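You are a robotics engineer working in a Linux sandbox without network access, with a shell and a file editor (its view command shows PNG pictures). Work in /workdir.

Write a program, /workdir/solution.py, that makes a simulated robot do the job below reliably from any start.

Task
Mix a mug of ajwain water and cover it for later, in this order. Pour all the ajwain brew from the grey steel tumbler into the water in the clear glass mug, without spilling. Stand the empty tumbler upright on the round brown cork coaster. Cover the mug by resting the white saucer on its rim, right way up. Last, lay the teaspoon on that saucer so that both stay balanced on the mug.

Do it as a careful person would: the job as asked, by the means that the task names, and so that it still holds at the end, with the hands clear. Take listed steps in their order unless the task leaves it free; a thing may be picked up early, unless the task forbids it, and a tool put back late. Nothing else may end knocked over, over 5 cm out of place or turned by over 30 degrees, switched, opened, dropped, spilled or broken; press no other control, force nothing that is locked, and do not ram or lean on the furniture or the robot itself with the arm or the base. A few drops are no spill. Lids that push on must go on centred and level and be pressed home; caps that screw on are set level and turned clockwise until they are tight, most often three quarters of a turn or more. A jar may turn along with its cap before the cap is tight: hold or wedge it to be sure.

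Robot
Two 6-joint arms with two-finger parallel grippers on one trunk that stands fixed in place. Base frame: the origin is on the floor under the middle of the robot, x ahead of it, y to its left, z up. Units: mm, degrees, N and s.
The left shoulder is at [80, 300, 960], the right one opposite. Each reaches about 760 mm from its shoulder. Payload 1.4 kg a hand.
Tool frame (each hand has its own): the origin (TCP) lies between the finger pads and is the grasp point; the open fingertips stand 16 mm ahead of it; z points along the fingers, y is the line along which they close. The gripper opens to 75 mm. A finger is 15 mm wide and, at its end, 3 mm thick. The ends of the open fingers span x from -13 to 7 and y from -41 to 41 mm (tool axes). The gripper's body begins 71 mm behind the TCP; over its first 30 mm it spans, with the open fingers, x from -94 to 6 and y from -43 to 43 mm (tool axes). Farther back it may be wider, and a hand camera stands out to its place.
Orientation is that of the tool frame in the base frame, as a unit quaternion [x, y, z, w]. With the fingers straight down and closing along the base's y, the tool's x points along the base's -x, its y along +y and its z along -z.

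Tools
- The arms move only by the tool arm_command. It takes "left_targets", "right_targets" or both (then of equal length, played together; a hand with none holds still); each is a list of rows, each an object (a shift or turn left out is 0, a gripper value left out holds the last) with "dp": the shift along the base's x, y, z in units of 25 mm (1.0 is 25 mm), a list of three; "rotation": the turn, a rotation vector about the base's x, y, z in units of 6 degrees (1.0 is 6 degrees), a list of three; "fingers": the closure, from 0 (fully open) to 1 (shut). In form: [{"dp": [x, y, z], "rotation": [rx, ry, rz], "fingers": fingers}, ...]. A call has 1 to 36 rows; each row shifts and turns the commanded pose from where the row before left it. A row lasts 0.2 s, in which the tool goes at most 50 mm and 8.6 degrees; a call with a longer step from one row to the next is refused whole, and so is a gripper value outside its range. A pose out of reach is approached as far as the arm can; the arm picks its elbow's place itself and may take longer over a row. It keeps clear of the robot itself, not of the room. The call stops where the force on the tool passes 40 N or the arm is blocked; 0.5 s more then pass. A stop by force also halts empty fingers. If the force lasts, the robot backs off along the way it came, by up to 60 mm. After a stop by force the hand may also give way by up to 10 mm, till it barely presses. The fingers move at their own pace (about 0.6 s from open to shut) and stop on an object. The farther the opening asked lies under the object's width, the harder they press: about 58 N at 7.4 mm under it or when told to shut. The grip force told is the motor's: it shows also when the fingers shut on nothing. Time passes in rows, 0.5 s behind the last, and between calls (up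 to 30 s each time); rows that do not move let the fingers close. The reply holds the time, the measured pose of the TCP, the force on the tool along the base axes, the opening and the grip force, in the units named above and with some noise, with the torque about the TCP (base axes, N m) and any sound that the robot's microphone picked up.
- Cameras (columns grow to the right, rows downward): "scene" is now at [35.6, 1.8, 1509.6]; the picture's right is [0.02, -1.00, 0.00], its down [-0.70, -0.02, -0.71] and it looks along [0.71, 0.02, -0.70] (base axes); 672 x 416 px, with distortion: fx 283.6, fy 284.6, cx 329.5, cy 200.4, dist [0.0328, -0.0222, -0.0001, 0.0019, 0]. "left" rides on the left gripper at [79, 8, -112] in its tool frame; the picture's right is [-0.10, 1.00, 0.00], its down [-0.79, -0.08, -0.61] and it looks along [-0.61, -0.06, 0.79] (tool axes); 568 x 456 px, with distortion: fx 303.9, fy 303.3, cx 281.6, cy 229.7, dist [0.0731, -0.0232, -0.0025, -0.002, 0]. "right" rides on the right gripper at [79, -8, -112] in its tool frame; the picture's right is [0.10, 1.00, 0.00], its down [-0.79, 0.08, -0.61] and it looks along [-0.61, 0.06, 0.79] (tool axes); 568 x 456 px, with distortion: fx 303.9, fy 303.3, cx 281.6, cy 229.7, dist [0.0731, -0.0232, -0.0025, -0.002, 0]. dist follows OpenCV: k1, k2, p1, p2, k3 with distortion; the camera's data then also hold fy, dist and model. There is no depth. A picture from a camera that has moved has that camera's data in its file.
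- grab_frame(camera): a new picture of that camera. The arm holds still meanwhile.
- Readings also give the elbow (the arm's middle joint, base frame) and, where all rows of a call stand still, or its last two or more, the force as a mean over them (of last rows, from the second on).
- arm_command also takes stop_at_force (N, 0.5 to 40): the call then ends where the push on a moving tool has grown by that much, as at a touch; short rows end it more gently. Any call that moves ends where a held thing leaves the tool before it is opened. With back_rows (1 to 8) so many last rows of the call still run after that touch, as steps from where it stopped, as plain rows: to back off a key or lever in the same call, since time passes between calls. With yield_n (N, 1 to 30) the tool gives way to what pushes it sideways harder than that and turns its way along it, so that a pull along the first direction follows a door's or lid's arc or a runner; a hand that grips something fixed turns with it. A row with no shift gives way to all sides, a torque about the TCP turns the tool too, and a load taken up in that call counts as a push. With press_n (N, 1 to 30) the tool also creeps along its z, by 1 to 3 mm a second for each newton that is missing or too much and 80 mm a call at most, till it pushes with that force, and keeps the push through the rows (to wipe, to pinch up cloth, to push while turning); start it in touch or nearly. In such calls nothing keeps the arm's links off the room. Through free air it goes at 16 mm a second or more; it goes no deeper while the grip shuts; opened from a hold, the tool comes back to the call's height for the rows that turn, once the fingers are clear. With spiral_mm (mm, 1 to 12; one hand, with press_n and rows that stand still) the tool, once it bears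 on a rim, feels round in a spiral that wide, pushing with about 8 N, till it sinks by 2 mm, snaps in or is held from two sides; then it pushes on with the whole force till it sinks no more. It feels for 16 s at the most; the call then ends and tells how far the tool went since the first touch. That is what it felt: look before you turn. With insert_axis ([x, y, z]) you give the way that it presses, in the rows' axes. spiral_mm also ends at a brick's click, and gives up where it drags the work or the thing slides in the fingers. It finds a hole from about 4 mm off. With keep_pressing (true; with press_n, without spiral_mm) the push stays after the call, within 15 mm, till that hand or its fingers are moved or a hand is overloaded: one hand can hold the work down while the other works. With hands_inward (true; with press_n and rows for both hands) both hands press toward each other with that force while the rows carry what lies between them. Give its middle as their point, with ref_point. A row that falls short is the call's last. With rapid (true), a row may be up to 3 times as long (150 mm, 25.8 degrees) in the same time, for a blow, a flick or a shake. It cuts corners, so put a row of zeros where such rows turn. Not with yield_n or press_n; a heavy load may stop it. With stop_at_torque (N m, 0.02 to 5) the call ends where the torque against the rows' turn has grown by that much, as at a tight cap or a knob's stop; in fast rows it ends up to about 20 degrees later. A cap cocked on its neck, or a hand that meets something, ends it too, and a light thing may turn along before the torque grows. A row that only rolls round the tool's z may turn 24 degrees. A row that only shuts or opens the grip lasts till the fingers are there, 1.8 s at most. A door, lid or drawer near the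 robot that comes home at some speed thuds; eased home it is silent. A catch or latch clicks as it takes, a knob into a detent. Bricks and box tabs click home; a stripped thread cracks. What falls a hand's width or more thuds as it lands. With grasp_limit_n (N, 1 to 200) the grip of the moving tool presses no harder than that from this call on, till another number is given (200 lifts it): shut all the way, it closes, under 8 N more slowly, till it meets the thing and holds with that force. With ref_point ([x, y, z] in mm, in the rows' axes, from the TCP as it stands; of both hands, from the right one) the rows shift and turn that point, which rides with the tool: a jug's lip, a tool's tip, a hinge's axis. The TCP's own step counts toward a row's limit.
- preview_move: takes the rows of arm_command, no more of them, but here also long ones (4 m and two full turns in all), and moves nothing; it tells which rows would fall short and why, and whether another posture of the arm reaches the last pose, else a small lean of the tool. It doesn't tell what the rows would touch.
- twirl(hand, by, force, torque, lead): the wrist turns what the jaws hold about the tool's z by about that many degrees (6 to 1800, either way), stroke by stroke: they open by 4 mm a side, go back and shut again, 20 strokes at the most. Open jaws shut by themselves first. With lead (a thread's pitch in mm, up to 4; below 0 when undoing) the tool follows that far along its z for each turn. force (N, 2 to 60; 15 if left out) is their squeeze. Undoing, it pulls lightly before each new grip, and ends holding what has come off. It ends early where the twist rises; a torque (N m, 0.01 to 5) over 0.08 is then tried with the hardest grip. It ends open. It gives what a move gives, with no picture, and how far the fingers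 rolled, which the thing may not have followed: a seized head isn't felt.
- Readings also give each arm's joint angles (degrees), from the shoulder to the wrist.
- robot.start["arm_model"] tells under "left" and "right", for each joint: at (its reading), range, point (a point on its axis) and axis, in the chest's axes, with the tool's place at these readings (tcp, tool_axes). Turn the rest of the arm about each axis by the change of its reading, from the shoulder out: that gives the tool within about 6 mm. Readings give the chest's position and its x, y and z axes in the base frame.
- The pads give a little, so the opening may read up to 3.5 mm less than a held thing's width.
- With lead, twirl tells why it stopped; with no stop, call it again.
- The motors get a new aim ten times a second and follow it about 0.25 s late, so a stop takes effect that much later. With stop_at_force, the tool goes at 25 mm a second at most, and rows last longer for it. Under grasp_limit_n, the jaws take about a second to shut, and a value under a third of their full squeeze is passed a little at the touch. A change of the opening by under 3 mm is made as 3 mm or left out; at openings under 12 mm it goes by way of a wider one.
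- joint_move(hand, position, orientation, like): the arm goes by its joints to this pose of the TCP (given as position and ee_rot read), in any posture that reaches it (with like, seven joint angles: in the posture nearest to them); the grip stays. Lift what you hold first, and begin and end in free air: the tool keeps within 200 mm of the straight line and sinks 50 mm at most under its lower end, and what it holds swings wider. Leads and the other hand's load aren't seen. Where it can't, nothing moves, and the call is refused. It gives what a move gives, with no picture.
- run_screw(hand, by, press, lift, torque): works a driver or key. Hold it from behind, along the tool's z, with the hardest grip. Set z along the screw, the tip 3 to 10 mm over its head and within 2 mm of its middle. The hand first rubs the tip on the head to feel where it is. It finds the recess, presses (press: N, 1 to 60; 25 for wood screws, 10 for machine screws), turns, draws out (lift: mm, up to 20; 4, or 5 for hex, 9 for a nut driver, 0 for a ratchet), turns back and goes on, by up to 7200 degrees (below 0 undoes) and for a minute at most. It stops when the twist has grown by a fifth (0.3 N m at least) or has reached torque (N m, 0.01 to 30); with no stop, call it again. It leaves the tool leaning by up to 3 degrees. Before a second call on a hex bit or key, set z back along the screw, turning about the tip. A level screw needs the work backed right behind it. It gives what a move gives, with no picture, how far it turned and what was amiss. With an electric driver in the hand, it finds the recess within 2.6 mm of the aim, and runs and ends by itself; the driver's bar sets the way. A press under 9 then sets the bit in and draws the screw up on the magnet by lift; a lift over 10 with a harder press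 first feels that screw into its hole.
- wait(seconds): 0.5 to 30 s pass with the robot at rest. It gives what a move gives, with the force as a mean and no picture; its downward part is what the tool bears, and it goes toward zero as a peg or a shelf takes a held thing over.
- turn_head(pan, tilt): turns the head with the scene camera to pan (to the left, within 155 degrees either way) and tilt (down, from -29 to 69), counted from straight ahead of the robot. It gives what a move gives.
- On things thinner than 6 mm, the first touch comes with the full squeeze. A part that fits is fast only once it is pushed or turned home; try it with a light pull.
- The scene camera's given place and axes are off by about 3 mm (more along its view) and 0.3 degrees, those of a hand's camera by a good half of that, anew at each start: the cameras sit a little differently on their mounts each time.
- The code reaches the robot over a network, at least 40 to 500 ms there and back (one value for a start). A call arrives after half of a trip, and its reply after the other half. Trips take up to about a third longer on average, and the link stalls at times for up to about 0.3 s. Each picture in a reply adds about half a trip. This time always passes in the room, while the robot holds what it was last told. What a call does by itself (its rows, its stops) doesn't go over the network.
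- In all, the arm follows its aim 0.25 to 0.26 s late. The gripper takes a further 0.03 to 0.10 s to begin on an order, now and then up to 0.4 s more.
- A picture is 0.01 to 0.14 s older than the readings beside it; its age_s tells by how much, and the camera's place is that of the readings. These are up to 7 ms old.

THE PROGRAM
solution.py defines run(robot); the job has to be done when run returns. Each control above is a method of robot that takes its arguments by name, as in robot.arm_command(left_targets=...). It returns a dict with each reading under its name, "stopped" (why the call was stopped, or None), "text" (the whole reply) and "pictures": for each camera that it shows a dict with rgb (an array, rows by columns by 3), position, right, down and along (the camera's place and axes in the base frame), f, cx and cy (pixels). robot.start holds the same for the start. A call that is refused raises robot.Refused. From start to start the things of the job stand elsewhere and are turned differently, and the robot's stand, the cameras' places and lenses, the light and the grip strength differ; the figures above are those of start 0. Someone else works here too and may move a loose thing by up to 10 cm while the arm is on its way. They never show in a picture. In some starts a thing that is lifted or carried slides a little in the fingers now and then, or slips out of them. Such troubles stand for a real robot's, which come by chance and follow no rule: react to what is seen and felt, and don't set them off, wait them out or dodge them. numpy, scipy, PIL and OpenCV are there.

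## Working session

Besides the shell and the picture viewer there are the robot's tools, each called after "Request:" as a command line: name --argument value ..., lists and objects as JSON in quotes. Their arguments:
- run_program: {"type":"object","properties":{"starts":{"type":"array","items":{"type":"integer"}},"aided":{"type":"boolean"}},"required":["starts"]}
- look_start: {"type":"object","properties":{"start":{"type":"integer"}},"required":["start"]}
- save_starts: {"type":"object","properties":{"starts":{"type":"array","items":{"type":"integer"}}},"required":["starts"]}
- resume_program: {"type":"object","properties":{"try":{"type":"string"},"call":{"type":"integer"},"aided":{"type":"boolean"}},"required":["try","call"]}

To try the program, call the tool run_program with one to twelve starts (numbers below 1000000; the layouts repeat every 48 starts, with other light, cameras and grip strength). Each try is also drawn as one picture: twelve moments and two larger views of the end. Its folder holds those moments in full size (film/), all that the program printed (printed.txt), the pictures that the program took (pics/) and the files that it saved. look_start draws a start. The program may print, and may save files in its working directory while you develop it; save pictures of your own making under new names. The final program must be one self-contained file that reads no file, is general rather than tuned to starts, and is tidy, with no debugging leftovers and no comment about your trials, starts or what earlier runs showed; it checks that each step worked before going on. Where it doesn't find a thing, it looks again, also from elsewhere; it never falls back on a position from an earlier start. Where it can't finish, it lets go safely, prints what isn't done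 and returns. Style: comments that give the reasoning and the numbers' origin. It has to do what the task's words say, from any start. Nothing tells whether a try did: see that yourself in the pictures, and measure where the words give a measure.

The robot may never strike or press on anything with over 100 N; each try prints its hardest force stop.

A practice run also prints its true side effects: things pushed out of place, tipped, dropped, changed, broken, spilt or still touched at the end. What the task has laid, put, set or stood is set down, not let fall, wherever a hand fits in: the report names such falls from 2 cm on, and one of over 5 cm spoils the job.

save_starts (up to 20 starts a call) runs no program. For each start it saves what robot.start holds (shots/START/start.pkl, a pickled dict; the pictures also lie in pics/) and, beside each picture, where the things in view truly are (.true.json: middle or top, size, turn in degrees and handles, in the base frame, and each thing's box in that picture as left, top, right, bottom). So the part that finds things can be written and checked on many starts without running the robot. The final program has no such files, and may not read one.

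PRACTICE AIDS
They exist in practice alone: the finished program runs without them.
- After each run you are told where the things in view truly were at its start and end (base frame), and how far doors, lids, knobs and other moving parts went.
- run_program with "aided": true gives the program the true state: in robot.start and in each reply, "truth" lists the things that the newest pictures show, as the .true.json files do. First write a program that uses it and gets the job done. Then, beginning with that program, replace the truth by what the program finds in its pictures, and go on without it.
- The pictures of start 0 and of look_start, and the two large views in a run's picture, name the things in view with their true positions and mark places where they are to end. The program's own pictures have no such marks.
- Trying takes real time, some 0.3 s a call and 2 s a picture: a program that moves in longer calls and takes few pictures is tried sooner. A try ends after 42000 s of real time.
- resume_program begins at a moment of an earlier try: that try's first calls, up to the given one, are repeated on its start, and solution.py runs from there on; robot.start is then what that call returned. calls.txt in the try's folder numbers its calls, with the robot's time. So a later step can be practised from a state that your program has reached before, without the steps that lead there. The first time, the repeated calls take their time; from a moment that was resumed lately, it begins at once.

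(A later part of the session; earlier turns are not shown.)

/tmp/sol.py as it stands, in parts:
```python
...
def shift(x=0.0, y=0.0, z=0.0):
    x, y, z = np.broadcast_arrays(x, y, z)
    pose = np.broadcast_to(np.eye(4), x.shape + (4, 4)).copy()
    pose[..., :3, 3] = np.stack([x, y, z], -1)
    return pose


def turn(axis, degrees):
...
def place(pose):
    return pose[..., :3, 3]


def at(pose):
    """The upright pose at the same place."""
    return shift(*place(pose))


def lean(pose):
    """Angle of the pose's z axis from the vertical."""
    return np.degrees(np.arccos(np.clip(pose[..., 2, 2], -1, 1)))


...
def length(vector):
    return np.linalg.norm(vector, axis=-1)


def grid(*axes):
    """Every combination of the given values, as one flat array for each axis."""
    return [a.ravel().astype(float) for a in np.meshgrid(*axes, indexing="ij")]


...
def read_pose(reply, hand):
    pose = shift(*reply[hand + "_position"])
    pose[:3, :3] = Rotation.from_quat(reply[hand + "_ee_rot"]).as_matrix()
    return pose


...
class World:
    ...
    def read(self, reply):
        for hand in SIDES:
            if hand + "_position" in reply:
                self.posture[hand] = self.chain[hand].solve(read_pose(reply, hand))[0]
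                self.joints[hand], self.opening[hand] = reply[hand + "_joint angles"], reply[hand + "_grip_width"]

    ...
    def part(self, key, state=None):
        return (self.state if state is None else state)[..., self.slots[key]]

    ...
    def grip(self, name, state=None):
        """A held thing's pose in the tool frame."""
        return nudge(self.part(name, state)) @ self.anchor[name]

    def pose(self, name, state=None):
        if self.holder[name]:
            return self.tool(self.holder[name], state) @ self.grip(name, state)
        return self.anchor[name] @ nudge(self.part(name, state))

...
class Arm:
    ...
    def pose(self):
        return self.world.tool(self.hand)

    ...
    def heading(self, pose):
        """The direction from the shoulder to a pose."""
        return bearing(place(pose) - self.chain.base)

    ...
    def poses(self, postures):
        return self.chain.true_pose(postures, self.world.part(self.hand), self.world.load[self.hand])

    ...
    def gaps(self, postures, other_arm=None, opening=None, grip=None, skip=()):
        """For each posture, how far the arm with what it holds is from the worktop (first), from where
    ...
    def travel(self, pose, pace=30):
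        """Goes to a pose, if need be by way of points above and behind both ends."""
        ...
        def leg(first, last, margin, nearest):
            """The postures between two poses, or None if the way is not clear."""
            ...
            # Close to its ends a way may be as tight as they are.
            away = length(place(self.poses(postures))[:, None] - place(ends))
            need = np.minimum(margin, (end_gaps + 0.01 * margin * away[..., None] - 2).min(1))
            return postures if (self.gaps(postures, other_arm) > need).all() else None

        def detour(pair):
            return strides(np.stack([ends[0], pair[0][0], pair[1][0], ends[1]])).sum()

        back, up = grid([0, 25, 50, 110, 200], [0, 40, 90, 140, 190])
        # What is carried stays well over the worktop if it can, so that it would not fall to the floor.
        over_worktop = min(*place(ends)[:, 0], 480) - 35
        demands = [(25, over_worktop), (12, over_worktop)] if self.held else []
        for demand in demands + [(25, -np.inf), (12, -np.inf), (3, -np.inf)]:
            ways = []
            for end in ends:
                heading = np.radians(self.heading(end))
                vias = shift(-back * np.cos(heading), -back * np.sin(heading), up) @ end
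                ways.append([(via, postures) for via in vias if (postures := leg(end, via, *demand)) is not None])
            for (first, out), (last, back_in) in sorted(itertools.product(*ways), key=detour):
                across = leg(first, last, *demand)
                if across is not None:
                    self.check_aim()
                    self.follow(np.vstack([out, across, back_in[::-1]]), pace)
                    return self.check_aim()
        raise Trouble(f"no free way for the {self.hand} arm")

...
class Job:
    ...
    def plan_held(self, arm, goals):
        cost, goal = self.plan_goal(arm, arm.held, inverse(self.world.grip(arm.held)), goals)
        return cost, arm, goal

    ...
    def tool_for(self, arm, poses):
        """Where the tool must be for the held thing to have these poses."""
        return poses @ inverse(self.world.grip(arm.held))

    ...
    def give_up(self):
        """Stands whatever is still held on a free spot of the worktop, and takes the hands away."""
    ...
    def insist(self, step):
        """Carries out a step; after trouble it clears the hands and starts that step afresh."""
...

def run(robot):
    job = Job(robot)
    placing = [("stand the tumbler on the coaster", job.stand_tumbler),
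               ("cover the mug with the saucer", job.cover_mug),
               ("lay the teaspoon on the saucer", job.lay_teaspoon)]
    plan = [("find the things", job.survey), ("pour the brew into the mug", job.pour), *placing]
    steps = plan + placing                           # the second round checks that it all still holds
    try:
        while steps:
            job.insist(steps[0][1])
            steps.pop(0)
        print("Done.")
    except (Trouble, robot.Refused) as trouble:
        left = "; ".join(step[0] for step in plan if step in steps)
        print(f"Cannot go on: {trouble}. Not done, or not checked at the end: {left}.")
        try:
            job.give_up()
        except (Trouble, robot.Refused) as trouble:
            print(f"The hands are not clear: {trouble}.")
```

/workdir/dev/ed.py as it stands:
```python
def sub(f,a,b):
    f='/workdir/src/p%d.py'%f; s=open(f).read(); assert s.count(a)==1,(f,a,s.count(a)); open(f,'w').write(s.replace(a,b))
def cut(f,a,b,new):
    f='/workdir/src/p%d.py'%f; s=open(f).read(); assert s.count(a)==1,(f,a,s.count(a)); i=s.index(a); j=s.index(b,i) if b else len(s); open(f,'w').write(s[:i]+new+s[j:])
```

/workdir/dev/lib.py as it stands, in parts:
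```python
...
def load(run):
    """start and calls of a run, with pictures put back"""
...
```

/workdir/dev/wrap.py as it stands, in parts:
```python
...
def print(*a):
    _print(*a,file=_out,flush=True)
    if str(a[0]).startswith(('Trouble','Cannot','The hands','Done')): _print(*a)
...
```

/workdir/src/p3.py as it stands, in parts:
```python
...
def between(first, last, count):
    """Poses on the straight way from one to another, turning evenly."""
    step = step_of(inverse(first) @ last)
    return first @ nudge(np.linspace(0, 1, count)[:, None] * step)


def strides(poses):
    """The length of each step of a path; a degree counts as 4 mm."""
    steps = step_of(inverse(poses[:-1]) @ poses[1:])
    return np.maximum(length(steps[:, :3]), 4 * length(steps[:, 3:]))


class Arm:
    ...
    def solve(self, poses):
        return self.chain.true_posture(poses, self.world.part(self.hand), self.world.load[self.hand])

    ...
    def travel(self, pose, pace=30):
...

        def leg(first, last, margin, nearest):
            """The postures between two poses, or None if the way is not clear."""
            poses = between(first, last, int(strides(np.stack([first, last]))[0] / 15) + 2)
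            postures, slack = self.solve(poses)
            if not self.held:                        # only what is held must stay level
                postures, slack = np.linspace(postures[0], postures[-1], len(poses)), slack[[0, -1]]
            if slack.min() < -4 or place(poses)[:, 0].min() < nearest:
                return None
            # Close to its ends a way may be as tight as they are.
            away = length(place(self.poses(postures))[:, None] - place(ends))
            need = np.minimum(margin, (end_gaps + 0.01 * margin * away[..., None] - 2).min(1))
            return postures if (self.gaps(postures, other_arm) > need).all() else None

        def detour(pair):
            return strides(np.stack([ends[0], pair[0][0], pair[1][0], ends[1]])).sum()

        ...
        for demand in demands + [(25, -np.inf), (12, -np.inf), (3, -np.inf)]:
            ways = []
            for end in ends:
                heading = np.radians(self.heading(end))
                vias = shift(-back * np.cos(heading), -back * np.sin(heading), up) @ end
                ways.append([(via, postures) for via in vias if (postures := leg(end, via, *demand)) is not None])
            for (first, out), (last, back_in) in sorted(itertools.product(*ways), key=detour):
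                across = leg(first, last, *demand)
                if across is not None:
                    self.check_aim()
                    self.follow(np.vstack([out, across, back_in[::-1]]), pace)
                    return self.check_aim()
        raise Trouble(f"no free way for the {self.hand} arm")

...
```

```bash
cd /workdir/dev; cat > c67.py <<'E'
from lib import *
import re
s,log=pickle.load(open('/workdir/runs/046_start251/log.pkl','rb'))
for i in range(40,56):
    k,kw,r=log[i]
    if isinstance(r,dict) and 'left_position' in r: print(i+1,k,len(kw.get('left_targets') or []),r['clock'],np.round(r['left_position']),r['left_grip_width'],r['left_grip_force'],r['left_wrist_force'],r['left_joint angles'], 'pitch %.0f'%(lean(read_pose(r,'left'))-90))
print(log[53][2]['text'][:700])
for run in sorted(glob.glob('/workdir/runs/03[89]_*')+glob.glob('/workdir/runs/04*')):
    if not os.path.exists(run+'/dev.txt'): continue
    t=open(run+'/dev.txt').read()
    for seg in t.split('PICK ')[1:]:
        if not seg.startswith('tumbler'): continue
        g=re.findall(r'grip  tum w([\d.]+) .*? d(-?\d+) h(\d+) p(-?\d+)',seg); j=re.findall(r'jaws0 .*? w ([\d.]+)',seg)
        if len(g)<2: continue
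        g=np.array(g,float); mv=np.abs(g-g[0]).max(0)
        if g[0,0]>66.5 or mv[3]>7 or mv[1]>6 or 'tumbler slipped' in seg: print(os.path.basename(run),seg.split('\n')[0][8:],'>'.join(j),g[0],g[-1],'SLIP'*('tumbler slipped' in seg))
E
python c67.py
```

```text
41 arm_command 15 125.2 [616. 280. 968.] 75.0 0.0 [-5.4, -0.1, 0.4] [2.3, 22.9, 0.0, 103.5, -12.3, 90.8, -0.1] pitch 24
42 arm_command 2 127.3 [617. 280. 968.] 62.4 32.4 [-4.0, -0.3, 0.0] [2.3, 23.0, 0.0, 103.3, -12.4, 91.0, 0.0] pitch 24
43 arm_command 2 128.7 [619. 280. 970.] 75.0 0.1 [-2.2, -0.3, 0.3] [2.3, 23.0, 0.0, 103.3, -12.8, 90.9, 0.0] pitch 24
44 arm_command 3 130.2 [619. 279. 968.] 75.0 0.1 [-4.8, 0.0, -0.6] [2.4, 23.4, 0.0, 102.7, -12.0, 91.0, 0.0] pitch 24
45 arm_command 2 132.1 [620. 279. 968.] 69.0 32.5 [-3.2, -0.6, -0.1] [2.4, 23.5, 0.0, 102.6, -12.0, 91.0, 0.0] pitch 24
46 arm_command 8 134.5 [620. 278. 997.] 69.0 32.2 [-0.3, 0.8, -4.5] [2.5, 21.5, 0.0, 98.3, -5.7, 91.0, 0.0] pitch 24
48 arm_command 34 143.7 [ 406.  -18. 1005.] 68.7 32.8 [-2.7, 2.9, -2.9] [47.7, 3.5, 0.0, 117.5, -4.5, 107.1, 9.8] pitch 25
52 arm_command 3 147.6 [ 404.  -20. 1006.] 68.7 32.5 [1.5, -0.8, -2.0] [48.2, 3.5, 0.0, 117.5, -4.6, 107.6, 10.2] pitch 25
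54 arm_command 33 153.3 [ 489.  -68. 1032.] 0.0 5.6 [3.3, -2.7, 2.3] [42.2, 23.0, 0.0, 85.0, 10.8, 100.4, 20.4] pitch 28
55 joint_move 0 154.3 [ 489.  -68. 1032.] 0.0 6.1 [-1.9, 1.4, -1.2] [42.2, 23.0, 0.0, 85.0, 10.8, 100.4, 20.4] pitch 28
56 arm_command 2 155.7 [ 489.  -69. 1032.] 30.0 0.0 [-1.1, -0.7, -0.1] [42.2, 23.0, 0.0, 85.0, 10.8, 100.4, 20.5] pitch 28
clock: 153.3
left_position: [489.0, -68.4, 1032.1]
left_ee_rot: [0.116, 0.851, -0.197, 0.473]
left_wrist_force: [3.3, -2.7, 2.3]
left_ft_torque: [0.06, 0.06, 0.06]
left_grip_width: 0.0
left_grip_force: 5.6
left_joint angles: [42.2, 23.0, 0.0, 85.0, 10.8, 100.4, 20.4]
left_elbow: [151.1, 217.0, 1202.9]
right_position: [219.0, -488.1, 1055.8]
right_ee_rot: [0.424, 0.895, -0.056, 0.129]
right_wrist_force: [-0.3, 0.8, -1.4]
right_ft_torque: [0.05, 0.0, -0.03]
right_grip_width: 75.0
right_grip_force: 0.1
right_joint angles: [-50.2, -8.3, 0.0, 94.2, 78.0, 89.5, 0.5]
right_elbow: [48.1, -286.0, 1220.9]
left joints allow a turn about the tool's z of: [140.0, -90.0]
chest position: [-0.2, -0.0, 960.0
038_start202 left 0 62.2>69.9 [69.9 15.  36.  28. ] [69.9 15.  38.  28. ] 
038_start204 left 0 61.6>66.7 [66.7 10.  31.  29. ] [66.3 10.  32.  28. ] 
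038_start206 right 0 67.1 [67.1 10.  31.  29. ] [66.9 10.  32.  30. ] 
038_start206 left 0 61.8>69.6 [69.6 13.  31.  30. ] [69.6 13.  30.  29. ] 
038_start207 left 0 61.5>68.7 [68.7  7.  29.  30. ] [66.6  8.  29.  29. ] 
038_start209 left 0 62.7>69.2 [69.2 13.  28.  30. ] [69.2 14.  29.  29. ] 
038_start210 left 0 62.3>68.1 [68.1 13.  30.  28. ] [67.9 14.  31.  27. ] 
039_start212 right 0 68.0 [68.  7. 29. 30.] [67.5 11.  28.  29. ] 
039_start213 left 0 66.8 [66.8  9.  30.  28. ] [66.4  9.  31.  27. ] 
039_start216 left 0 68.1 [67.9 10.  30.  29. ] [67.9 11.  29.  28. ] 
039_start216 right 1 62.7>62.9 [62.9 10.  32.  27. ] [62.7 26.  36.  14. ] 
039_start216 left 2 62.4>71.0 [71. 11. 50. 22.] [71. 11. 49. 21.] 
039_start217 right 1 66.9 [66.9  7.  42.  25. ] [66.9  7.  41.  24. ] 
039_start218 left 0 66.6 [66.6  9.  31.  29. ] [66.2  9.  31.  30. ] 
039_start220 left 0 68.8 [68.8 10.  29.  29. ] [68.3 12.  29.  28. ] 
039_start221 left 0 61.8>69.8 [69.8 13.  32.  29. ] [69.8 12.  34.  29. ] 
039_start250 left 0 62.1>69.7 [69.7 12.  34.  29. ] [69.7 14.  33.  28. ] 
039_start259 left 0 61.8>69.9 [69.9 13.  34.  28. ] [69.9 15.  35.  27. ] 
040_start222 left 0 67.5 [67.5 10.  30.  29. ] [67.1 10.  30.  29. ] 
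040_start222 left 3 69.8 [69.8 -0.  62.  23. ] [69.8 -1.  62.  23. ] 
040_start223 left 0 61.6>61.9>68.2 [68.2 10.  28.  30. ] [68.2 10.  28.  29. ] 
040_start225 left 1 66.2 [66.2  6.  39.  26. ] [61.  1. 37. 17.] 
040_start225 left 0 62.3>70.0 [70. 14. 35. 29.] [70. 14. 34. 28.] 
040_start227 left 0 69.1 [69.1 11.  29.  29. ] [68.8 12.  29.  28. ] 
040_start228 left 0 66.6 [66.6 10.  30.  28. ] [66.4 12.  30.  28. ] 
040_start229 left 0 69.2 [69.2 11.  30.  30. ] [69.2 12.  31.  30. ] 
040_start230 left 0 68.3 [68.3 12.  31.  29. ] [68. 13. 31. 29.] 
040_start231 left 0 67.8 [67.8 11.  31.  28. ] [67.3 12.  31.  29. ] 
040_start232 left 0 61.6>69.8 [69.8 15.  33.  29. ] [69.8 15.  36.  29. ] 
040_start232 left 1 67.9 [67.9 11.  42.  26. ] [67.9 10.  41.  25. ] 
040_start233 left 0 66.6 [66.6  8.  28.  29. ] [63.6 21.  44.   6. ] 
042_start22 right 1 65.5 [65.5  6.  38.  26. ] [61.6  3.  40.  13. ] 
042_start24 right 2 63.1>63.3>63.4>59.0 [59.  5. 52. 22.] [56.6 -7.  33.  27. ] 
042_start24 left 2 63.2>71.9 [71.9 10.  55.  21. ] [71.9 11.  55.  22. ] 
042_start32 left 0 67.3 [67.3  9.  31.  28. ] [67. 11. 31. 28.] 
042_start40 left 0 69.5 [69.5 12.  30.  30. ] [69.5 12.  31.  30. ] 
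042_start40 left 2 65.9 [65.9  1.  50.  20. ] [ 66.2  13.   67.  -12. ] 
042_start9 left 0 67.3 [67.3  8.  29.  29. ] [67.  9. 29. 32.] 
043_start234 left 0 61.6>69.5 [69.5 12.  31.  29. ] [69.5 12.  31.  30. ] 
043_start236 right 0 66.6 [66.6  9.  30.  29. ] [66.2 11.  29.  29. ] 
043_start237 left 0 62.6>68.8 [68.8 10.  29.  30. ] [68.  8. 30. 29.] 
043_start262 right 1 62.4>67.4 [67.4  7.  38.  27. ] [67.2  7.  38.  27. ] 
043_start262 right 1 67.0 [67.  4. 42. 25.] [67.  5. 43. 24.] 
043_start264 left 0 61.8>69.7 [69.7 10.  33.  28. ] [71.2 18.  49.  25. ] 
043_start280 left 0 63.3>66.7 [66.7 10.  28.  29. ] [65.5 10.  28.  30. ] 
043_start307 left 0 69.2 [69.2 10.  30.  30. ] [68.8 11.  30.  28. ] 
044_start238 right 0 67.0 [67.  9. 31. 29.] [66.8  8.  33.  28. ] 
044_start264 left 0 61.9>67.5 [67.5  7.  30.  30. ] [67.5  8.  30.  29. ] 
044_start264 right 4 63.1 [62.9 16.  40.   9. ] [64.4 13.  62.  -4. ] 
044_start264 left 2 66.9 [66.9  2.  50.  22. ] [66.9  1.  50.  21. ] 
044_start307 left 0 68.8 [68.8  9.  30.  30. ] [68.  9. 30. 29.] 
044_start310 right 4 63.1 [62.9 16.  34.  18. ] [62.4 15.  37.   9. ] 
044_start312 left 0 68.0 [68. 10. 30. 29.] [68. 10. 31. 29.] 
045_start239 right 0 66.9 [66.9  9.  29.  29. ] [66.6 12.  28.  29. ] 
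045_start239 left 0 66.6 [66.6  8.  30.  29. ] [66.1  7.  28.  29. ] 
045_start241 right 0 62.0>69.6 [69.6 10.  32.  29. ] [69.6 13.  31.  29. ] 
045_start243 left 0 63.8 [63.8  5.  28.  30. ] [63.5 23.  53.  -3. ] 
045_start245 left 0 67.2 [67.2 10.  30.  28. ] [66.9  8.  31.  28. ] 
045_start249 left 0 67.2 [67.2  8.  29.  30. ] [66.6  8.  29.  29. ] 
045_start360 left 0 67.3 [67.3  8.  29.  29. ] [67.3 10.  29.  29. ] 
045_start360 right 4 63.3 [63.3 16.  37.  12. ] [63.3 20.  33.  26. ] 
046_start251 left 0 62.4>69.0 [69. 13. 31. 29.] [68.7 13.  33.  29. ] SLIP
046_start253 right 0 61.6>61.6>69.5 [69.5 14.  32.  30. ] [69.5 15.  31.  30. ] 
046_start254 right 0 67.5 [67.5 10.  30.  29. ] [67.2 11.  30.  29. ] 
046_start257 left 0 63.3>63.3>62.2>69.9 [69.9 13.  32.  29. ] [69.9 14.  32.  29. ] 
046_start261 left 0 67.7 [67.7 10.  30.  28. ] [67.3 11.  30.  27. ] 
046_start360 left 0 67.3 [67.3  9.  30.  29. ] [67.3 11.  29.  29. ] 
```

```bash
cd /workdir/dev; python - <<'E'
from ed import *
cut(3,'        back, up = grid([0, 25, 50, 110, 200]','            for (first, out), (last, back_in)','''        back, beside, up = grid([0, 25, 50, 110, 200], [0, 45, -45, 90, -90] if self.held else [0],
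                                [0, 40, 90, 140, 190])
        steps = shift(-back, beside, up)[(beside == 0) | (back < 50) & (up < 100)]
        # What is carried stays well over the worktop if it can, so that it would not fall to the floor.
        inside = min(*place(ends)[:, 0], self.world.edge + 150)
        demands = [(margin, inside - give) for give in (10, 35) for margin in (25, 12)] if self.held else []
        for demand in demands + [(25, -np.inf), (12, -np.inf), (3, -np.inf)]:
            ways = []
            for end in ends:
                vias = at(turn("z", self.heading(end)) @ steps) @ end
                ways.append([(via, postures) for via in vias if (postures := leg(end, via, *demand)) is not None])
''')
cut(4,'def run(robot):','','''def run(robot):
    job = Job(robot)
    placing = [("stand the tumbler on the coaster", job.stand_tumbler),
               ("cover the mug with the saucer", job.cover_mug),
               ("lay the teaspoon on the saucer", job.lay_teaspoon)]
    whole = [("find the things", job.survey), ("pour the brew into the mug", job.pour), *placing]
    try:
        for steps in (whole, placing):               # the second round checks that it all still holds
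            while steps:
                job.insist(steps[0][1])
                steps.pop(0)
        print("Done.")
    except (Trouble, robot.Refused) as trouble:
        print(f"Cannot go on: {trouble}. Not done or not confirmed: {'; '.join(words for words, _ in steps)}.")
        try:
            job.give_up()
        except (Trouble, robot.Refused) as trouble:
            print(f"The hands are not clear: {trouble}.")
''')
E
cat > c68.py <<'E'
from lib import *
class R:
    class Refused(Exception): pass
    def joint_move(self,**k): raise self.Refused()
def restore(run,n):
    run='/workdir/runs/'+run; s,log=pickle.load(open(run+'/log.pkl','rb')); snap=pickle.load(open(run+'/snap.pkl','rb')); R.start=s; job=Job(R()); w=job.world
    w.__dict__.update(copy.deepcopy(snap[n][1])); job.log=log; job.snap=snap; return job,w
if __name__=='__main__':
  for run in sorted(glob.glob('/workdir/runs/038_start201')+glob.glob('/workdir/runs/04[56]_*')):
    if not os.path.exists(run+'/snap.pkl'): continue
    snap=pickle.load(open(run+'/snap.pkl','rb'))
    ns=[n for n in snap if snap[n][1]['holder'].get('teaspoon') and not snap[n][1]['holder']['saucer'] and place(snap[n][1]['anchor']['saucer'])[2]>980 and not snap.get(max([k for k in snap if k<n]))[1]['holder']['teaspoon']]
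    if not ns: continue
    job,w=restore(os.path.basename(run),ns[0]); arm=job.arms[w.holder['teaspoon']]; w.edge=383 if run[-3:] in ('260','201') else 333
    c,_,g=job.plan_held(arm,job.on_saucer)
    if g is None: continue
    def follow(path,pace):
        P=arm.poses(path)@w.grip('teaspoon'); x0=place(w.pose('teaspoon'))
        print(os.path.basename(run),x0.round(),'back %.0f'%(x0[0]-place(P)[:,0].min()),'len %.0f'%length(np.diff(place(P),axis=0)).sum(),'gap %.0f'%arm.gaps(path)[3:-3,1:].min(),'top %.0f'%place(P)[:,2].max(),'%.1fs'%(time.time()-t))
    arm.follow=follow; arm.check_aim=lambda:0; t=time.time(); arm.travel(job.tool_for(arm,g[0]),20)
E
python c68.py
```

```text
Traceback (most recent call last):
  File "/workdir/dev/c68.py", line 20, in <module>
    arm.follow=follow; arm.check_aim=lambda:0; t=time.time(); arm.travel(job.tool_for(arm,g[0]),20)
                                                              ~~~~~~~~~~^^^^^^^^^^^^^^^^^^^^^^^^^^^
  File "/tmp/sol.py", line 967, in travel
    vias = at(turn("z", self.heading(end)) @ steps) @ end
           ~~^^^^^^^^^^^^^^^^^^^^^^^^^^^^^^^^^^^^^^
  File "/tmp/sol.py", line 77, in at
    return shift(*place(pose))
TypeError: shift() takes from 0 to 3 positional arguments but 49 were given
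```

```bash
cd /workdir/dev; python - <<'E'
from ed import *
sub(3,'vias = at(turn("z", self.heading(end)) @ steps) @ end','vias = turn("z", self.heading(end)) @ steps @ turn("z", -self.heading(end)) @ end')
E
python c68.py
```

```text
038_start201 [ 500. -110.  942.] back 32 len 319 gap 17 top 1079 2.7s
045_start239 [ 405. -156.  938.] back 0 len 350 gap 44 top 1091 0.4s
045_start240 [ 395. -228.  937.] back -0 len 339 gap 28 top 1082 0.3s
045_start241 [470. -86. 939.] back 0 len 241 gap 11 top 1050 0.7s
045_start242 [ 372. -152.  937.] back 0 len 356 gap 31 top 1076 0.4s
045_start244 [437. -41. 940.] back 0 len 328 gap 26 top 1080 0.5s
045_start245 [ 388. -120.  940.] back 0 len 299 gap 27 top 1082 0.4s
045_start246 [ 423. -259.  937.] back 0 len 371 gap 37 top 1082 0.6s
045_start247 [ 508. -351.  938.] back 0 len 352 gap 35 top 1082 0.4s
045_start248 [434. 147. 937.] back 0 len 280 gap 28 top 1082 0.4s
045_start249 [ 494. -111.  939.] back 32 len 321 gap 16 top 1079 2.7s
046_start243 [ 397. -203.  940.] back 0 len 381 gap 30 top 1052 0.3s
046_start252 [382. -39. 937.] back -0 len 324 gap 36 top 1083 0.7s
046_start253 [418. -93. 939.] back 0 len 350 gap 30 top 1093 0.5s
046_start254 [ 477. -320.  937.] back 0 len 358 gap 25 top 1082 0.4s
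046_start255 [ 445. -169.  938.] back 0 len 304 gap 32 top 1080 0.5s
046_start256 [ 383. -101.  939.] back 0 len 275 gap 18 top 1079 0.8s
046_start257 [398. -99. 938.] back 22 len 537 gap 14 top 1231 4.3s
046_start258 [ 428. -262.  939.] back 0 len 369 gap 28 top 1087 0.3s
046_start260 [ 469. -121.  938.] back 65 len 402 gap 26 top 1081 5.5s
046_start261 [467. 105. 938.] back 0 len 272 gap 17 top 1078 0.7s
046_start360 [543.  62. 939.] back 0 len 289 gap 37 top 1096 0.7s
```

```bash
cd /workdir/dev; python - <<'E'
from ed import *
cut(3,'        def leg(first, last, margin, nearest):','            postures, slack = self.solve(poses)','''        def leg(corners, margin, nearest):
            """The postures on the way along some poses, or None if it is not clear."""
            counts = (strides(np.stack(corners)) / 15).astype(int) + 2
            poses = np.vstack([between(*pair, count) for pair, count in zip(itertools.pairwise(corners), counts)])
''')
cut(3,'        back, beside, up = grid(','        # What is carried stays','''        # It leaves an end back and up at once; what is held may also go out to the side, and only then up.
        steps = [shift(-back, 0, [0, up]) @ shift([back, 0]) for back in (0, 25, 50, 110, 200) for up in HEIGHTS]
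        if self.held:
            steps += [shift(-back, side, [0, 0, up]) @ shift([back, 0, 0], [-side, 0, 0])
                      for back in (0, 25) for side in (45, -45, 90, -90) for up in HEIGHTS[2:4]]
''')
cut(3,'''            for end in ends:
                vias =''','''                if across is not None:''','''            for end in ends:
                exits = [turn("z", self.heading(end)) @ step @ turn("z", -self.heading(end)) @ end for step in steps]
                ways.append([(way, postures) for way in exits if (postures := leg(way, *demand)) is not None])
            for (first, out), (last, back_in) in sorted(itertools.product(*ways), key=detour):
                across = leg([first[-1], last[-1]], *demand)
''')
sub(3,'return strides(np.stack([ends[0], pair[0][0], pair[1][0], ends[1]])).sum()','return strides(np.vstack([pair[0][0], pair[1][0][::-1]])).sum()')
cut(3,'        steps = [shift(-back, 0, [0, up])','        # What is carried stays','''        steps = [shift([0, -back], 0, [0, up]) for back in (0, 25, 50, 110, 200) for up in (0, 40, 90, 140, 190)]
        if self.held:
            steps += [shift([0, -back, -back], [0, side, side], [0, 0, up])
                      for back in (0, 25) for side in (45, -45, 90, -90) for up in (90, 140)]
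''')
E
sed -n '/def travel/,/def best/p' ../src/p3.py; python c68.py
```

```text
    def travel(self, pose, pace=30):
        """Goes to a pose, if need be by way of points above and behind both ends."""
        ends = np.stack([self.pose, pose])
        goal, slack = self.solve(pose)
        if slack < -3:
            raise Trouble(f"the {self.hand} arm does not reach that far")
        other_arm = self.other_arm()
        end_gaps = self.gaps(np.stack([self.posture, goal]), other_arm)

        def leg(corners, margin, nearest):
            """The postures on the way along some poses, or None if it is not clear."""
            counts = (strides(np.stack(corners)) / 15).astype(int) + 2
            poses = np.vstack([between(*pair, count) for pair, count in zip(itertools.pairwise(corners), counts)])
            postures, slack = self.solve(poses)
            if not self.held:                        # only what is held must stay level
                postures, slack = np.linspace(postures[0], postures[-1], len(poses)), slack[[0, -1]]
            if slack.min() < -4 or place(poses)[:, 0].min() < nearest:
                return None
            # Close to its ends a way may be as tight as they are.
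            away = length(place(self.poses(postures))[:, None] - place(ends))
            need = np.minimum(margin, (end_gaps + 0.01 * margin * away[..., None] - 2).min(1))
            return postures if (self.gaps(postures, other_arm) > need).all() else None

        def detour(pair):
            return strides(np.vstack([pair[0][0], pair[1][0][::-1]])).sum()

        # It leaves an end back and up at once; what is held may also go out to the side, and only then up.
        steps = [shift([0, -back], 0, [0, up]) for back in (0, 25, 50, 110, 200) for up in (0, 40, 90, 140, 190)]
        if self.held:
            steps += [shift([0, -back, -back], [0, side, side], [0, 0, up])
                      for back in (0, 25) for side in (45, -45, 90, -90) for up in (90, 140)]
        # What is carried stays well over the worktop if it can, so that it would not fall to the floor.
        inside = min(*place(ends)[:, 0], self.world.edge + 150)
        demands = [(margin, inside - give) for give in (10, 35) for margin in (25, 12)] if self.held else []
        for demand in demands + [(25, -np.inf), (12, -np.inf), (3, -np.inf)]:
            ways = []
            for end in ends:
                exits = [turn("z", self.heading(end)) @ step @ turn("z", -self.heading(end)) @ end for step in steps]
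                ways.append([(way, postures) for way in exits if (postures := leg(way, *demand)) is not None])
            for (first, out), (last, back_in) in sorted(itertools.product(*ways), key=detour):
                across = leg([first[-1], last[-1]], *demand)
                if across is not None:
                    self.check_aim()
                    self.follow(np.vstack([out, across, back_in[::-1]]), pace)
                    return self.check_aim()
        raise Trouble(f"no free way for the {self.hand} arm")

    def best(self, poses, cost, room=30, extra=None, **how):
038_start201 [ 500. -110.  942.] back 32 len 358 gap 26 top 1078 0.8s
045_start239 [ 405. -156.  938.] back 0 len 350 gap 44 top 1091 0.3s
045_start240 [ 395. -228.  937.] back -0 len 339 gap 28 top 1082 0.3s
045_start241 [470. -86. 939.] back 0 len 271 gap 16 top 1090 0.5s
045_start242 [ 372. -152.  937.] back 0 len 439 gap 38 top 1079 0.3s
045_start244 [437. -41. 940.] back 0 len 328 gap 26 top 1080 0.3s
045_start245 [ 388. -120.  940.] back 0 len 299 gap 27 top 1082 0.3s
045_start246 [ 423. -259.  937.] back 0 len 371 gap 37 top 1082 0.3s
045_start247 [ 508. -351.  938.] back 0 len 376 gap 32 top 1082 0.3s
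045_start248 [434. 147. 937.] back 0 len 310 gap 33 top 1082 0.3s
045_start249 [ 494. -111.  939.] back 32 len 367 gap 19 top 1079 0.8s
046_start243 [ 397. -203.  940.] back 0 len 381 gap 30 top 1052 0.3s
046_start252 [382. -39. 937.] back -0 len 324 gap 36 top 1083 0.4s
046_start253 [418. -93. 939.] back 0 len 350 gap 30 top 1093 0.3s
046_start254 [ 477. -320.  937.] back 0 len 372 gap 32 top 1082 0.3s
046_start255 [ 445. -169.  938.] back 0 len 304 gap 32 top 1080 0.4s
046_start256 [ 383. -101.  939.] back 0 len 275 gap 18 top 1079 0.4s
046_start257 [398. -99. 938.] back 0 len 394 gap 12 top 1081 0.9s
046_start258 [ 428. -262.  939.] back 0 len 369 gap 28 top 1087 0.3s
046_start260 [ 469. -121.  938.] back 0 len 343 gap 2 top 1041 0.6s
046_start261 [467. 105. 938.] back 0 len 272 gap 17 top 1078 0.4s
046_start360 [543.  62. 939.] back 21 len 310 gap 27 top 1096 0.4s
```

```bash
cd /workdir/dev; python - <<'E'
from ed import *
cut(3,'        # It leaves an end back and up at once;','        for demand in demands +','''        steps = [shift([0, -back], 0, [0, up]) for back in (0, 25, 50, 110, 200) for up in (0, 40, 90, 140, 190)]
        # What is carried stays well over the worktop if it can, so that it would not fall to the floor.
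        inside = min(*place(ends)[:, 0], self.world.edge + 150)
        demands = [(25, inside - 35), (12, inside - 35)] if self.held else []
        if self.held == "teaspoon":                  # it lies near the edge: round the saucer rather by the side
            demands = [(25, inside - 10), (12, inside - 10), *demands]
            steps += [shift([0, -back, -back], [0, side, side], [0, 0, up])
                      for back in (0, 25) for side in (45, -45, 90, -90) for up in (90, 140)]
''')
E
cd ..; sed -n '/PICK/,/PICK saucer/p' runs/046_start255/dev.txt | grep -v "line " | cut -c1-130 | head -90
```

```text
PICK tumbler left 0
     #64 scene sau+ coa- find-coa? tum- find-tum? mug+ tea+
     #65 left  sau+ coa+ tum+ mug-
     #67 scene sau+ mug+ tea+  find-tum?
     #68 left  coa+ tum- find-tum? mug-
     #71 right tum+
 184 #74 settle  l err [-0.1  1.  -1.4  0.3  0.1 -0. ] w 75.0 | est [575.  158.6 956.3] 0 | 
 185 #75 jaws0   l  w 61.6 | est [575.  158.6 956.3] 0 | 
 187 #76 jaws75  l  w 75.0 | est [575.  158.6 956.3] 0 | 
 188 #77 settle  l err [ 0.   0.3 -0.4  0.   0.  -0. ] w 75.0 | est [575.  158.6 956.3] 0 | 
 189 #78 jaws0   l  w 65.2 | est [575.  158.6 956.3] 0 | 
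     #80 grip  tum w65.2 [-2. -1. -1.  0. -1.  0.] d7 h30 p29 lean 1
fetch tumbler 9.036907428099765 0 False
     #82 grip  tum w65.2 [-0.  0. -0. -0. -0.  0.] d7 h29 p30 lean 0
     #83 scene sau+ coa- find-coa=[-24.1   2.9] mug+ tea+0.71
     #84 left  sau- tum+ mug- find-mug? d[-2.5 -0.6 -1.3 -0.  -1.5  0.4]
water 0.02 -0.03
     #88 left  tum+ mug- find-mug=[14.4  6. ] d[-2.6 -0.6 -1.2 -0.  -1.5  0.4]
Trouble: the mug has been moved.
fetch tumbler -0.5732257097791251 0 False
     #92 grip  tum w65.0 [ 0.  0.  0. -0. -0.  0.] d7 h30 p30 lean 0
     #93 scene sau+ coa+ mug- find-mug? tea- find-tea?
     #94 left  sau- tum+ mug+0.71 d[-2.  -0.6 -0.9 -0.  -1.5  0.4]
water 0.04 -0.04
     #98 left  tum+0.73 mug+ d[-2.3 -0.6 -1.  -0.  -1.5  0.4]
     #99 grip  tum w65.0 [-0.  0. -0.  0.  0. -0.] d7 h29 p29 lean 45
     #101 grip  tum w65.0 [-0. -0. -0.  0.  0. -0.] d7 h29 p29 lean 60
     #103 grip  tum w65.0 [ 0.  0.  0.  0. -0. -0.] d7 h30 p29 lean 82
     #105 grip  tum w61.6 [-1. -1.  1. -0.  0.  1.] d5 h29 p29 lean 105
     #111 grip  tum w61.4 [ 0.  0.  0.  0.  0. -0.] d5 h29 p29 lean 1
water 0.03 -0.25
fetch tumbler 0.0 0 False
     #115 grip  tum w61.2 [ 2. -0. -1. -0. -0.  0.] d7 h30 p29 lean 0
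     #116 scene sau+ mug- find-mug=[-13.2  -6. ] tea+  find-coa?
     #117 left  coa+0.72 tum+ d[-2.1 -1.5 -1.2  0.  -0.8  0.8]
SET tumbler [674.4 182.3 916.3] lean 0 pitch 29
 293 #119 settle  l err [ 2.  -1.1  2.  -0.  -0.5 -0.1] w 61.2 | est [676.1 181.2 979.8] 2 | 
 299 #123 jaws75  l  w 75.0 | est [678.2 181.2 962.8] 0 | 
     #127 scene sau+ coa+ tum+0.67 mug+ tea+
     #128 scene sau+ coa+ tum+0.68 mug+ tea+
fetch saucer 4.386019611395506 0.20525073600962288 False
PICK saucer right 0
PICK teaspoon right 15
     #162 scene sau+ coa+ tum+ mug+ tea+
     #163 right sau+ tum+ mug+0.70 tea+
     #165 scene sau+ coa+ tum+ mug+  find-tea?
     #166 right mug+ tea+
 420 #173 settle  r err [ 1.4  0.8  1.8  0.1 -0.4 -0.1] w 29.8 | est [ 443.7 -170.9  917. ] 0 yaw 169 | 
 423 #175 jaws0   r  w 5.6 | est [ 443.7 -170.9  917. ] 0 yaw 169 | 
fetch teaspoon 6.482323302403909 0 False
     #180 scene sau+ coa+ tum+0.74 mug+
     #181 right sau- find-sau?
SET teaspoon [ 554.    -9.2 1018.5] lean 4 pitch 35
 436 #183 settle  r err [ 0.6  0.9 -1.8 -0.1  0.3  0.1] w 5.6 | est [ 552.1  -10.  1038.6] 5 yaw -149 | 
 442 #187 jaws30  r  w 30.4 | est [ 554.1   -8.3 1015.5] 0 yaw -149 | 
     #191 scene sau+ coa+ tum+ mug+
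dark 0.214
     #193 scene sau+ coa+ tum+ mug+
 470 #196 settle  l err [ 0.5  0.3  0.6 -0.3  0.2  0.2] w 30.0 | est [ 554.1   -8.3 1015.5] 0 yaw -149 | 
     #200 scene sau+ coa+ tum+ mug+
 506 #208 settle  l err [ 1.2 -1.6  4.4 -0.4 -0.7 -0.2] w 30.0 | est [ 554.1   -8.3 1015.5] 0 yaw -149 | 
     #212 scene sau+ coa+ tum+ mug+
 541 #220 settle  l err [ 0.9 -1.1  3.5 -0.3 -0.3 -0.2] w 30.0 | est [ 554.1   -8.3 1015.5] 0 yaw -149 | 
     #224 scene sau+ coa+ tum+ mug+
     #225 scene sau+ coa+ tum+ mug+
     #226 scene sau+ coa+ tum+ mug+
dark 0.214
Done.
```

```bash
cd /workdir; sed -n '1,/PICK/p' runs/046_start255/dev.txt | cut -c1-130; cd dev; cat > c69.py <<'E'
from c68 import *
job,w=restore('046_start255',64)
T={'tumbler':(555,153),'coaster':(676,179),'saucer':(659,-164),'mug':(551,-12)}
for n in sorted(job.snap):
    if n>100 and n not in (127,128,162,191,193,200,212,226): continue
    w.__dict__.update(copy.deepcopy(job.snap[n][1]))
    if len(w.anchor)<5: continue
    print(n,job.snap[n][0][0],' '.join('%s%s'%(k[:3],(place(w.pose(k))[:2]-T[k]).round().astype(int)) for k in T if not w.holder[k]),'sc',w.part('scene').round(1),'L',w.part('left')[[0,1,2,3,4,5,10,11,12]].round(1))
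E
python c69.py
```

```text
     #8 scene  find-sau!  find-coa?  find-tum!  find-mug!  find-tea!
     #10 scene sau+ tum+ mug+ tea+  find-coa?
     #12 scene sau+ tum- find-tum=[-4.6  4. ] mug+ tea+  find-coa?
     #14 scene sau+ tum- find-tum? mug+ tea+  find-coa?
     #16 scene sau+ tum- find-tum? mug+ tea+  find-coa?
     #19 left  tum+ mug-  find-coa!
     #23 left  sau+
     #25 left  sau+ coa+ tum+
     #28 left  sau+ mug-
     #29 scene sau+ mug+ tea+
     #31 left  sau+ coa- tum+ mug-
     #33 scene sau+ coa- find-coa? tum- find-tum? mug+ tea+
     #36 right coa+ tum-
     #38 right tum-
     #39 scene tum- find-tum? mug+
     #41 right sau- coa+
     #42 scene coa- find-coa? tum- find-tum? mug+ tea+
     #44 right coa+ tum- mug-
     #45 scene coa- find-coa? tum- find-tum? mug+
     #47 scene sau+ coa- find-coa? tum- find-tum? mug+ tea+
     #49 scene sau+ coa- find-coa? tum- find-tum? mug+ tea+
     #51 scene sau+ coa- find-coa? tum- find-tum? mug+ tea+
     #53 scene sau+ coa- find-coa? tum+ find-tum? mug+ tea+
     #55 scene sau+ coa- find-coa? tum- find-tum? mug+ tea+
     #57 scene sau+ coa- find-coa? tum- find-tum? mug+ tea+
     #60 left  sau+ coa+ tum+ mug-
fetch tumbler 8.286380170928245 8.211240375783177 False
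PICK tumbler left 0
23 l tum[16  4] coa[17 10] sau[-5  4] mug[-5  3] sc [-1.2  6.   2.1 -0.1  0.3  0. ] L [-0.1  0.3 -0.5  1.1  0.7 -1.6 14.5 -3.7  5. ]
25 l tum[16  5] coa[18  8] sau[-5  4] mug[-5  3] sc [-1.3  6.1  2.  -0.1  0.3  0. ] L [-0.7  1.1 -0.3  0.2 -0.  -0.5  9.1  9.5  8.5]
28 l tum[16  5] coa[19 -2] sau[-4  5] mug[-5  4] sc [-1.5  6.5  1.8 -0.   0.2 -0. ] L [-2.2 -0.1 -0.6  0.6 -0.4  2.1 23.2 26.5  5.3]
29 s tum[16  5] coa[19 -2] sau[-4  5] mug[-4  4] sc [-1.6  6.4  1.7 -0.   0.2 -0. ] L [-2.1 -0.2 -1.   1.3 -0.5  1.9 25.1 27.4  2.7]
31 l tum[16  6] coa[19 -2] sau[-4  5] mug[-4  4] sc [-1.6  6.1  1.6 -0.1  0.2 -0. ] L [-2.1 -0.2 -1.   1.3 -0.5  1.9 25.3 27.5  2.8]
33 s tum[18  6] coa[20 -2] sau[-2  4] mug[-2  4] sc [-2.5  5.1  1.1 -0.   0.3 -0. ] L [-2.4 -0.3  0.5  0.5 -0.4  1.3 31.2 27.7  4.9]
36 r tum[18  6] coa[20 -2] sau[-2  4] mug[-2  3] sc [-2.6  4.8  1.1 -0.1  0.3 -0. ] L [-2.4 -0.3  0.5  0.5 -0.4  1.3 31.3 27.8  4.9]
38 r tum[18  7] coa[20 -1] sau[-1  4] mug[-2  4] sc [-2.5  4.7  1.  -0.1  0.3 -0. ] L [-2.4 -0.3  0.5  0.5 -0.4  1.3 31.4 28.   5.1]
39 s tum[18  7] coa[20 -1] sau[-1  4] mug[-2  4] sc [-2.5  4.7  1.  -0.1  0.3 -0. ] L [-2.4 -0.3  0.5  0.5 -0.4  1.3 31.4 28.   5.1]
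41 r tum[18  7] coa[20 -1] sau[-1  4] mug[-2  4] sc [-2.4  4.6  1.  -0.1  0.3 -0. ] L [-2.4 -0.3  0.4  0.5 -0.4  1.3 31.4 28.   5.1]
42 s tum[18  7] coa[20 -1] sau[-1  4] mug[-2  4] sc [-2.4  4.7  1.  -0.1  0.3 -0. ] L [-2.4 -0.3  0.4  0.5 -0.4  1.3 31.4 28.   5. ]
44 r tum[18  7] coa[20 -1] sau[-1  4] mug[-2  4] sc [-2.5  4.6  0.9 -0.1  0.3 -0. ] L [-2.4 -0.3  0.4  0.5 -0.4  1.3 31.4 28.   5.1]
45 s tum[18  7] coa[20 -1] sau[-1  4] mug[-2  4] sc [-2.5  4.7  1.  -0.1  0.3 -0. ] L [-2.4 -0.3  0.4  0.5 -0.4  1.3 31.3 27.9  5. ]
47 s tum[18  7] coa[20 -1] sau[-1  4] mug[-2  4] sc [-2.5  4.5  0.9 -0.1  0.3 -0. ] L [-2.4 -0.3  0.4  0.5 -0.4  1.3 31.4 27.9  5.1]
48 s tum[18  7] coa[20 -1] sau[-1  4] mug[-2  4] sc [-2.6  4.4  0.9 -0.1  0.3 -0. ] L [-2.4 -0.3  0.4  0.5 -0.4  1.3 31.5 28.   5.1]
49 s tum[18  7] coa[20 -1] sau[-1  4] mug[-2  4] sc [-2.6  4.4  0.9 -0.1  0.3 -0. ] L [-2.4 -0.3  0.4  0.5 -0.4  1.3 31.5 28.   5.1]
51 s tum[18  7] coa[20 -1] sau[-1  4] mug[-2  4] sc [-2.7  4.1  0.8 -0.1  0.3 -0. ] L [-2.4 -0.2  0.4  0.5 -0.4  1.3 31.5 28.1  5.1]
53 s tum[18  7] coa[20 -1] sau[-1  4] mug[-2  4] sc [-2.8  4.   0.8 -0.1  0.3 -0. ] L [-2.4 -0.2  0.4  0.5 -0.4  1.3 31.6 28.1  5.1]
55 s tum[19  6] coa[21 -2] sau[-1  4] mug[-2  4] sc [-2.5  3.9  1.  -0.1  0.3 -0. ] L [-2.6 -0.3  0.5  0.5 -0.4  1.3 33.3 29.   5.2]
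57 s tum[19  6] coa[21 -2] sau[-1  4] mug[-2  4] sc [-2.4  3.7  0.9 -0.1  0.3 -0. ] L [-2.6 -0.3  0.5  0.5 -0.4  1.3 33.4 29.1  5.2]
60 l tum[20  6] coa[22 -3] sau[-1  3] mug[-1  3] sc [-2.2  3.7  0.6 -0.1  0.4  0. ] L [-2.6 -0.2  0.5  0.5 -0.4  1.3 33.9 29.   5.3]
64 s tum[20  6] coa[22 -2] sau[-1  3] mug[-1  3] sc [-2.2  3.8  0.6 -0.1  0.3  0. ] L [-2.9 -0.3  0.7  0.5 -0.2  1.1 35.6 30.8  5.3]
65 l tum[20  6] coa[22 -2] sau[-1  3] mug[-1  3] sc [-2.2  3.6  0.6 -0.1  0.4  0. ] L [-2.9 -0.3  0.7  0.5 -0.2  1.1 35.6 30.8  5.3]
67 s tum[20  6] coa[22 -2] sau[-1  3] mug[-1  3] sc [-2.3  3.6  0.6 -0.1  0.4  0. ] L [-2.9 -0.3  0.6  0.5 -0.3  1.1 35.  31.3  5.4]
68 l tum[20  6] coa[22 -2] sau[-1  3] mug[-1  3] sc [-2.3  3.4  0.5 -0.1  0.4  0. ] L [-2.9 -0.3  0.6  0.5 -0.3  1.1 35.1 31.4  5.4]
71 r tum[20  6] coa[22 -2] sau[-1  3] mug[-1  3] sc [-2.3  3.4  0.5 -0.1  0.4  0. ] L [-3.1 -0.1 -1.1  2.2 -0.3  0.9 37.2 33.1 -0.7]
80 l coa[22 -2] sau[-1  3] mug[-1  3] sc [-2.3  3.5  0.5 -0.1  0.4  0. ] L [-3.1 -0.2 -1.1  2.2 -0.3  0.8 37.1 33.1 -0.6]
82 l coa[22 -1] sau[-1  3] mug[-1  3] sc [-2.3  3.4  0.5 -0.1  0.4  0. ] L [-3.1 -0.  -1.6  2.7 -0.2  0.8 37.5 33.1 -2.2]
83 s coa[22 -1] sau[-1  3] mug[-1  3] sc [-2.3  3.5  0.5 -0.1  0.4  0. ] L [-3.2 -0.  -1.7  2.8 -0.2  0.7 37.7 33.3 -2.5]
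84 l coa[-2  2] sau[-1  3] mug[-1  3] sc [-2.3  3.4  0.6 -0.1  0.4  0. ] L [-3.2 -0.  -1.7  2.8 -0.2  0.7 37.8 33.3 -2.5]
86 l coa[-2  2] sau[-1  3] mug[-1  3] sc [-2.3  3.4  0.6 -0.1  0.4  0. ] L [-3.2 -0.  -1.7  2.8 -0.1  0.7 37.9 33.3 -2.7]
88 l coa[-2  2] sau[-1  3] mug[-1  3] sc [-2.3  3.4  0.6 -0.1  0.4  0. ] L [-3.2 -0.  -1.7  2.8 -0.1  0.7 37.9 33.3 -2.7]
92 l coa[-3  2] sau[-1  3] mug[13  9] sc [-2.3  3.5  0.6 -0.1  0.4  0. ] L [-3.2 -0.1 -1.7  2.8 -0.1  0.7 37.9 33.4 -2.1]
93 s coa[-3  2] sau[-1  3] mug[13  8] sc [-2.3  3.4  0.6 -0.1  0.4  0. ] L [-3.3 -0.2 -0.9  2.3  0.   0.6 38.2 33.8  0.8]
94 l coa[-2  2] sau[-1  3] mug[13  8] sc [-2.3  3.3  0.6 -0.1  0.4  0. ] L [-3.3 -0.2 -0.9  2.3  0.   0.6 38.2 33.8  0.8]
96 l coa[-2  2] sau[-1  3] mug[13  8] sc [-2.3  3.3  0.6 -0.1  0.4  0. ] L [-3.4 -0.3 -0.8  2.2  0.   0.6 38.2 33.8  1.1]
98 l coa[-2  2] sau[-1  3] mug[13  8] sc [-2.3  3.3  0.6 -0.1  0.4  0. ] L [-3.4 -0.3 -0.8  2.2  0.   0.6 38.2 33.8  1.1]
99 l coa[-3  2] sau[-1  3] mug[13  8] sc [-2.3  3.3  0.6 -0.1  0.4  0. ] L [-3.4 -0.3 -0.8  2.2  0.   0.6 38.3 33.9  1.1]
127 s tum[123  28] coa[-2  3] sau[0 4] mug[0 3] sc [-1.4  3.6  0.1 -0.1  0.3  0. ] L [-3.2 -0.4 -0.5  1.9  0.2  0.6 37.4 30.9  2.5]
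128 s tum[106  29] coa[-1  3] sau[1 3] mug[0 3] sc [-1.1  2.7 -0.2 -0.1  0.2  0. ] L [-3.2 -0.3 -0.5  1.9  0.2  0.7 38.  31.2  2.7]
162 s tum[98 29] coa[-2  3] sau[-107  154] mug[1 3] sc [-0.8  0.9 -0.5 -0.2  0.2  0. ] L [-3.2 -0.3 -0.5  1.8  0.2  0.6 38.2 31.   2.9]
191 s tum[98 29] coa[-2  3] sau[-107  154] mug[1 3] sc [-0.9  0.6 -0.4 -0.2  0.2  0.1] L [-3.1 -0.3 -0.5  1.9  0.2  0.6 37.2 29.9  3.4]
193 s tum[98 29] coa[-2  3] sau[-107  154] mug[1 3] sc [-0.9  0.4 -0.4 -0.2  0.2  0.1] L [-3.1 -0.3 -0.5  1.9  0.2  0.6 37.2 29.9  3.4]
200 s tum[118  29] coa[-2  3] sau[-107  154] mug[1 3] sc [-0.9  0.3 -0.4 -0.3  0.2  0.1] L [-3.1 -0.3 -0.5  1.9  0.2  0.6 37.2 30.   3.4]
212 s tum[119  29] coa[-1  3] sau[-106  154] mug[1 2] sc [-0.9 -0.5 -0.6 -0.3  0.2  0.1] L [-3.1 -0.3 -0.5  1.9  0.2  0.6 37.8 30.2  3.5]
226 s tum[100  29] coa[0 3] sau[-105  154] mug[2 2] sc [-0.9 -2.1 -0.9 -0.3  0.3  0.1] L [-3.2 -0.2 -0.5  1.8  0.2  0.6 38.8 30.8  3.7]
```

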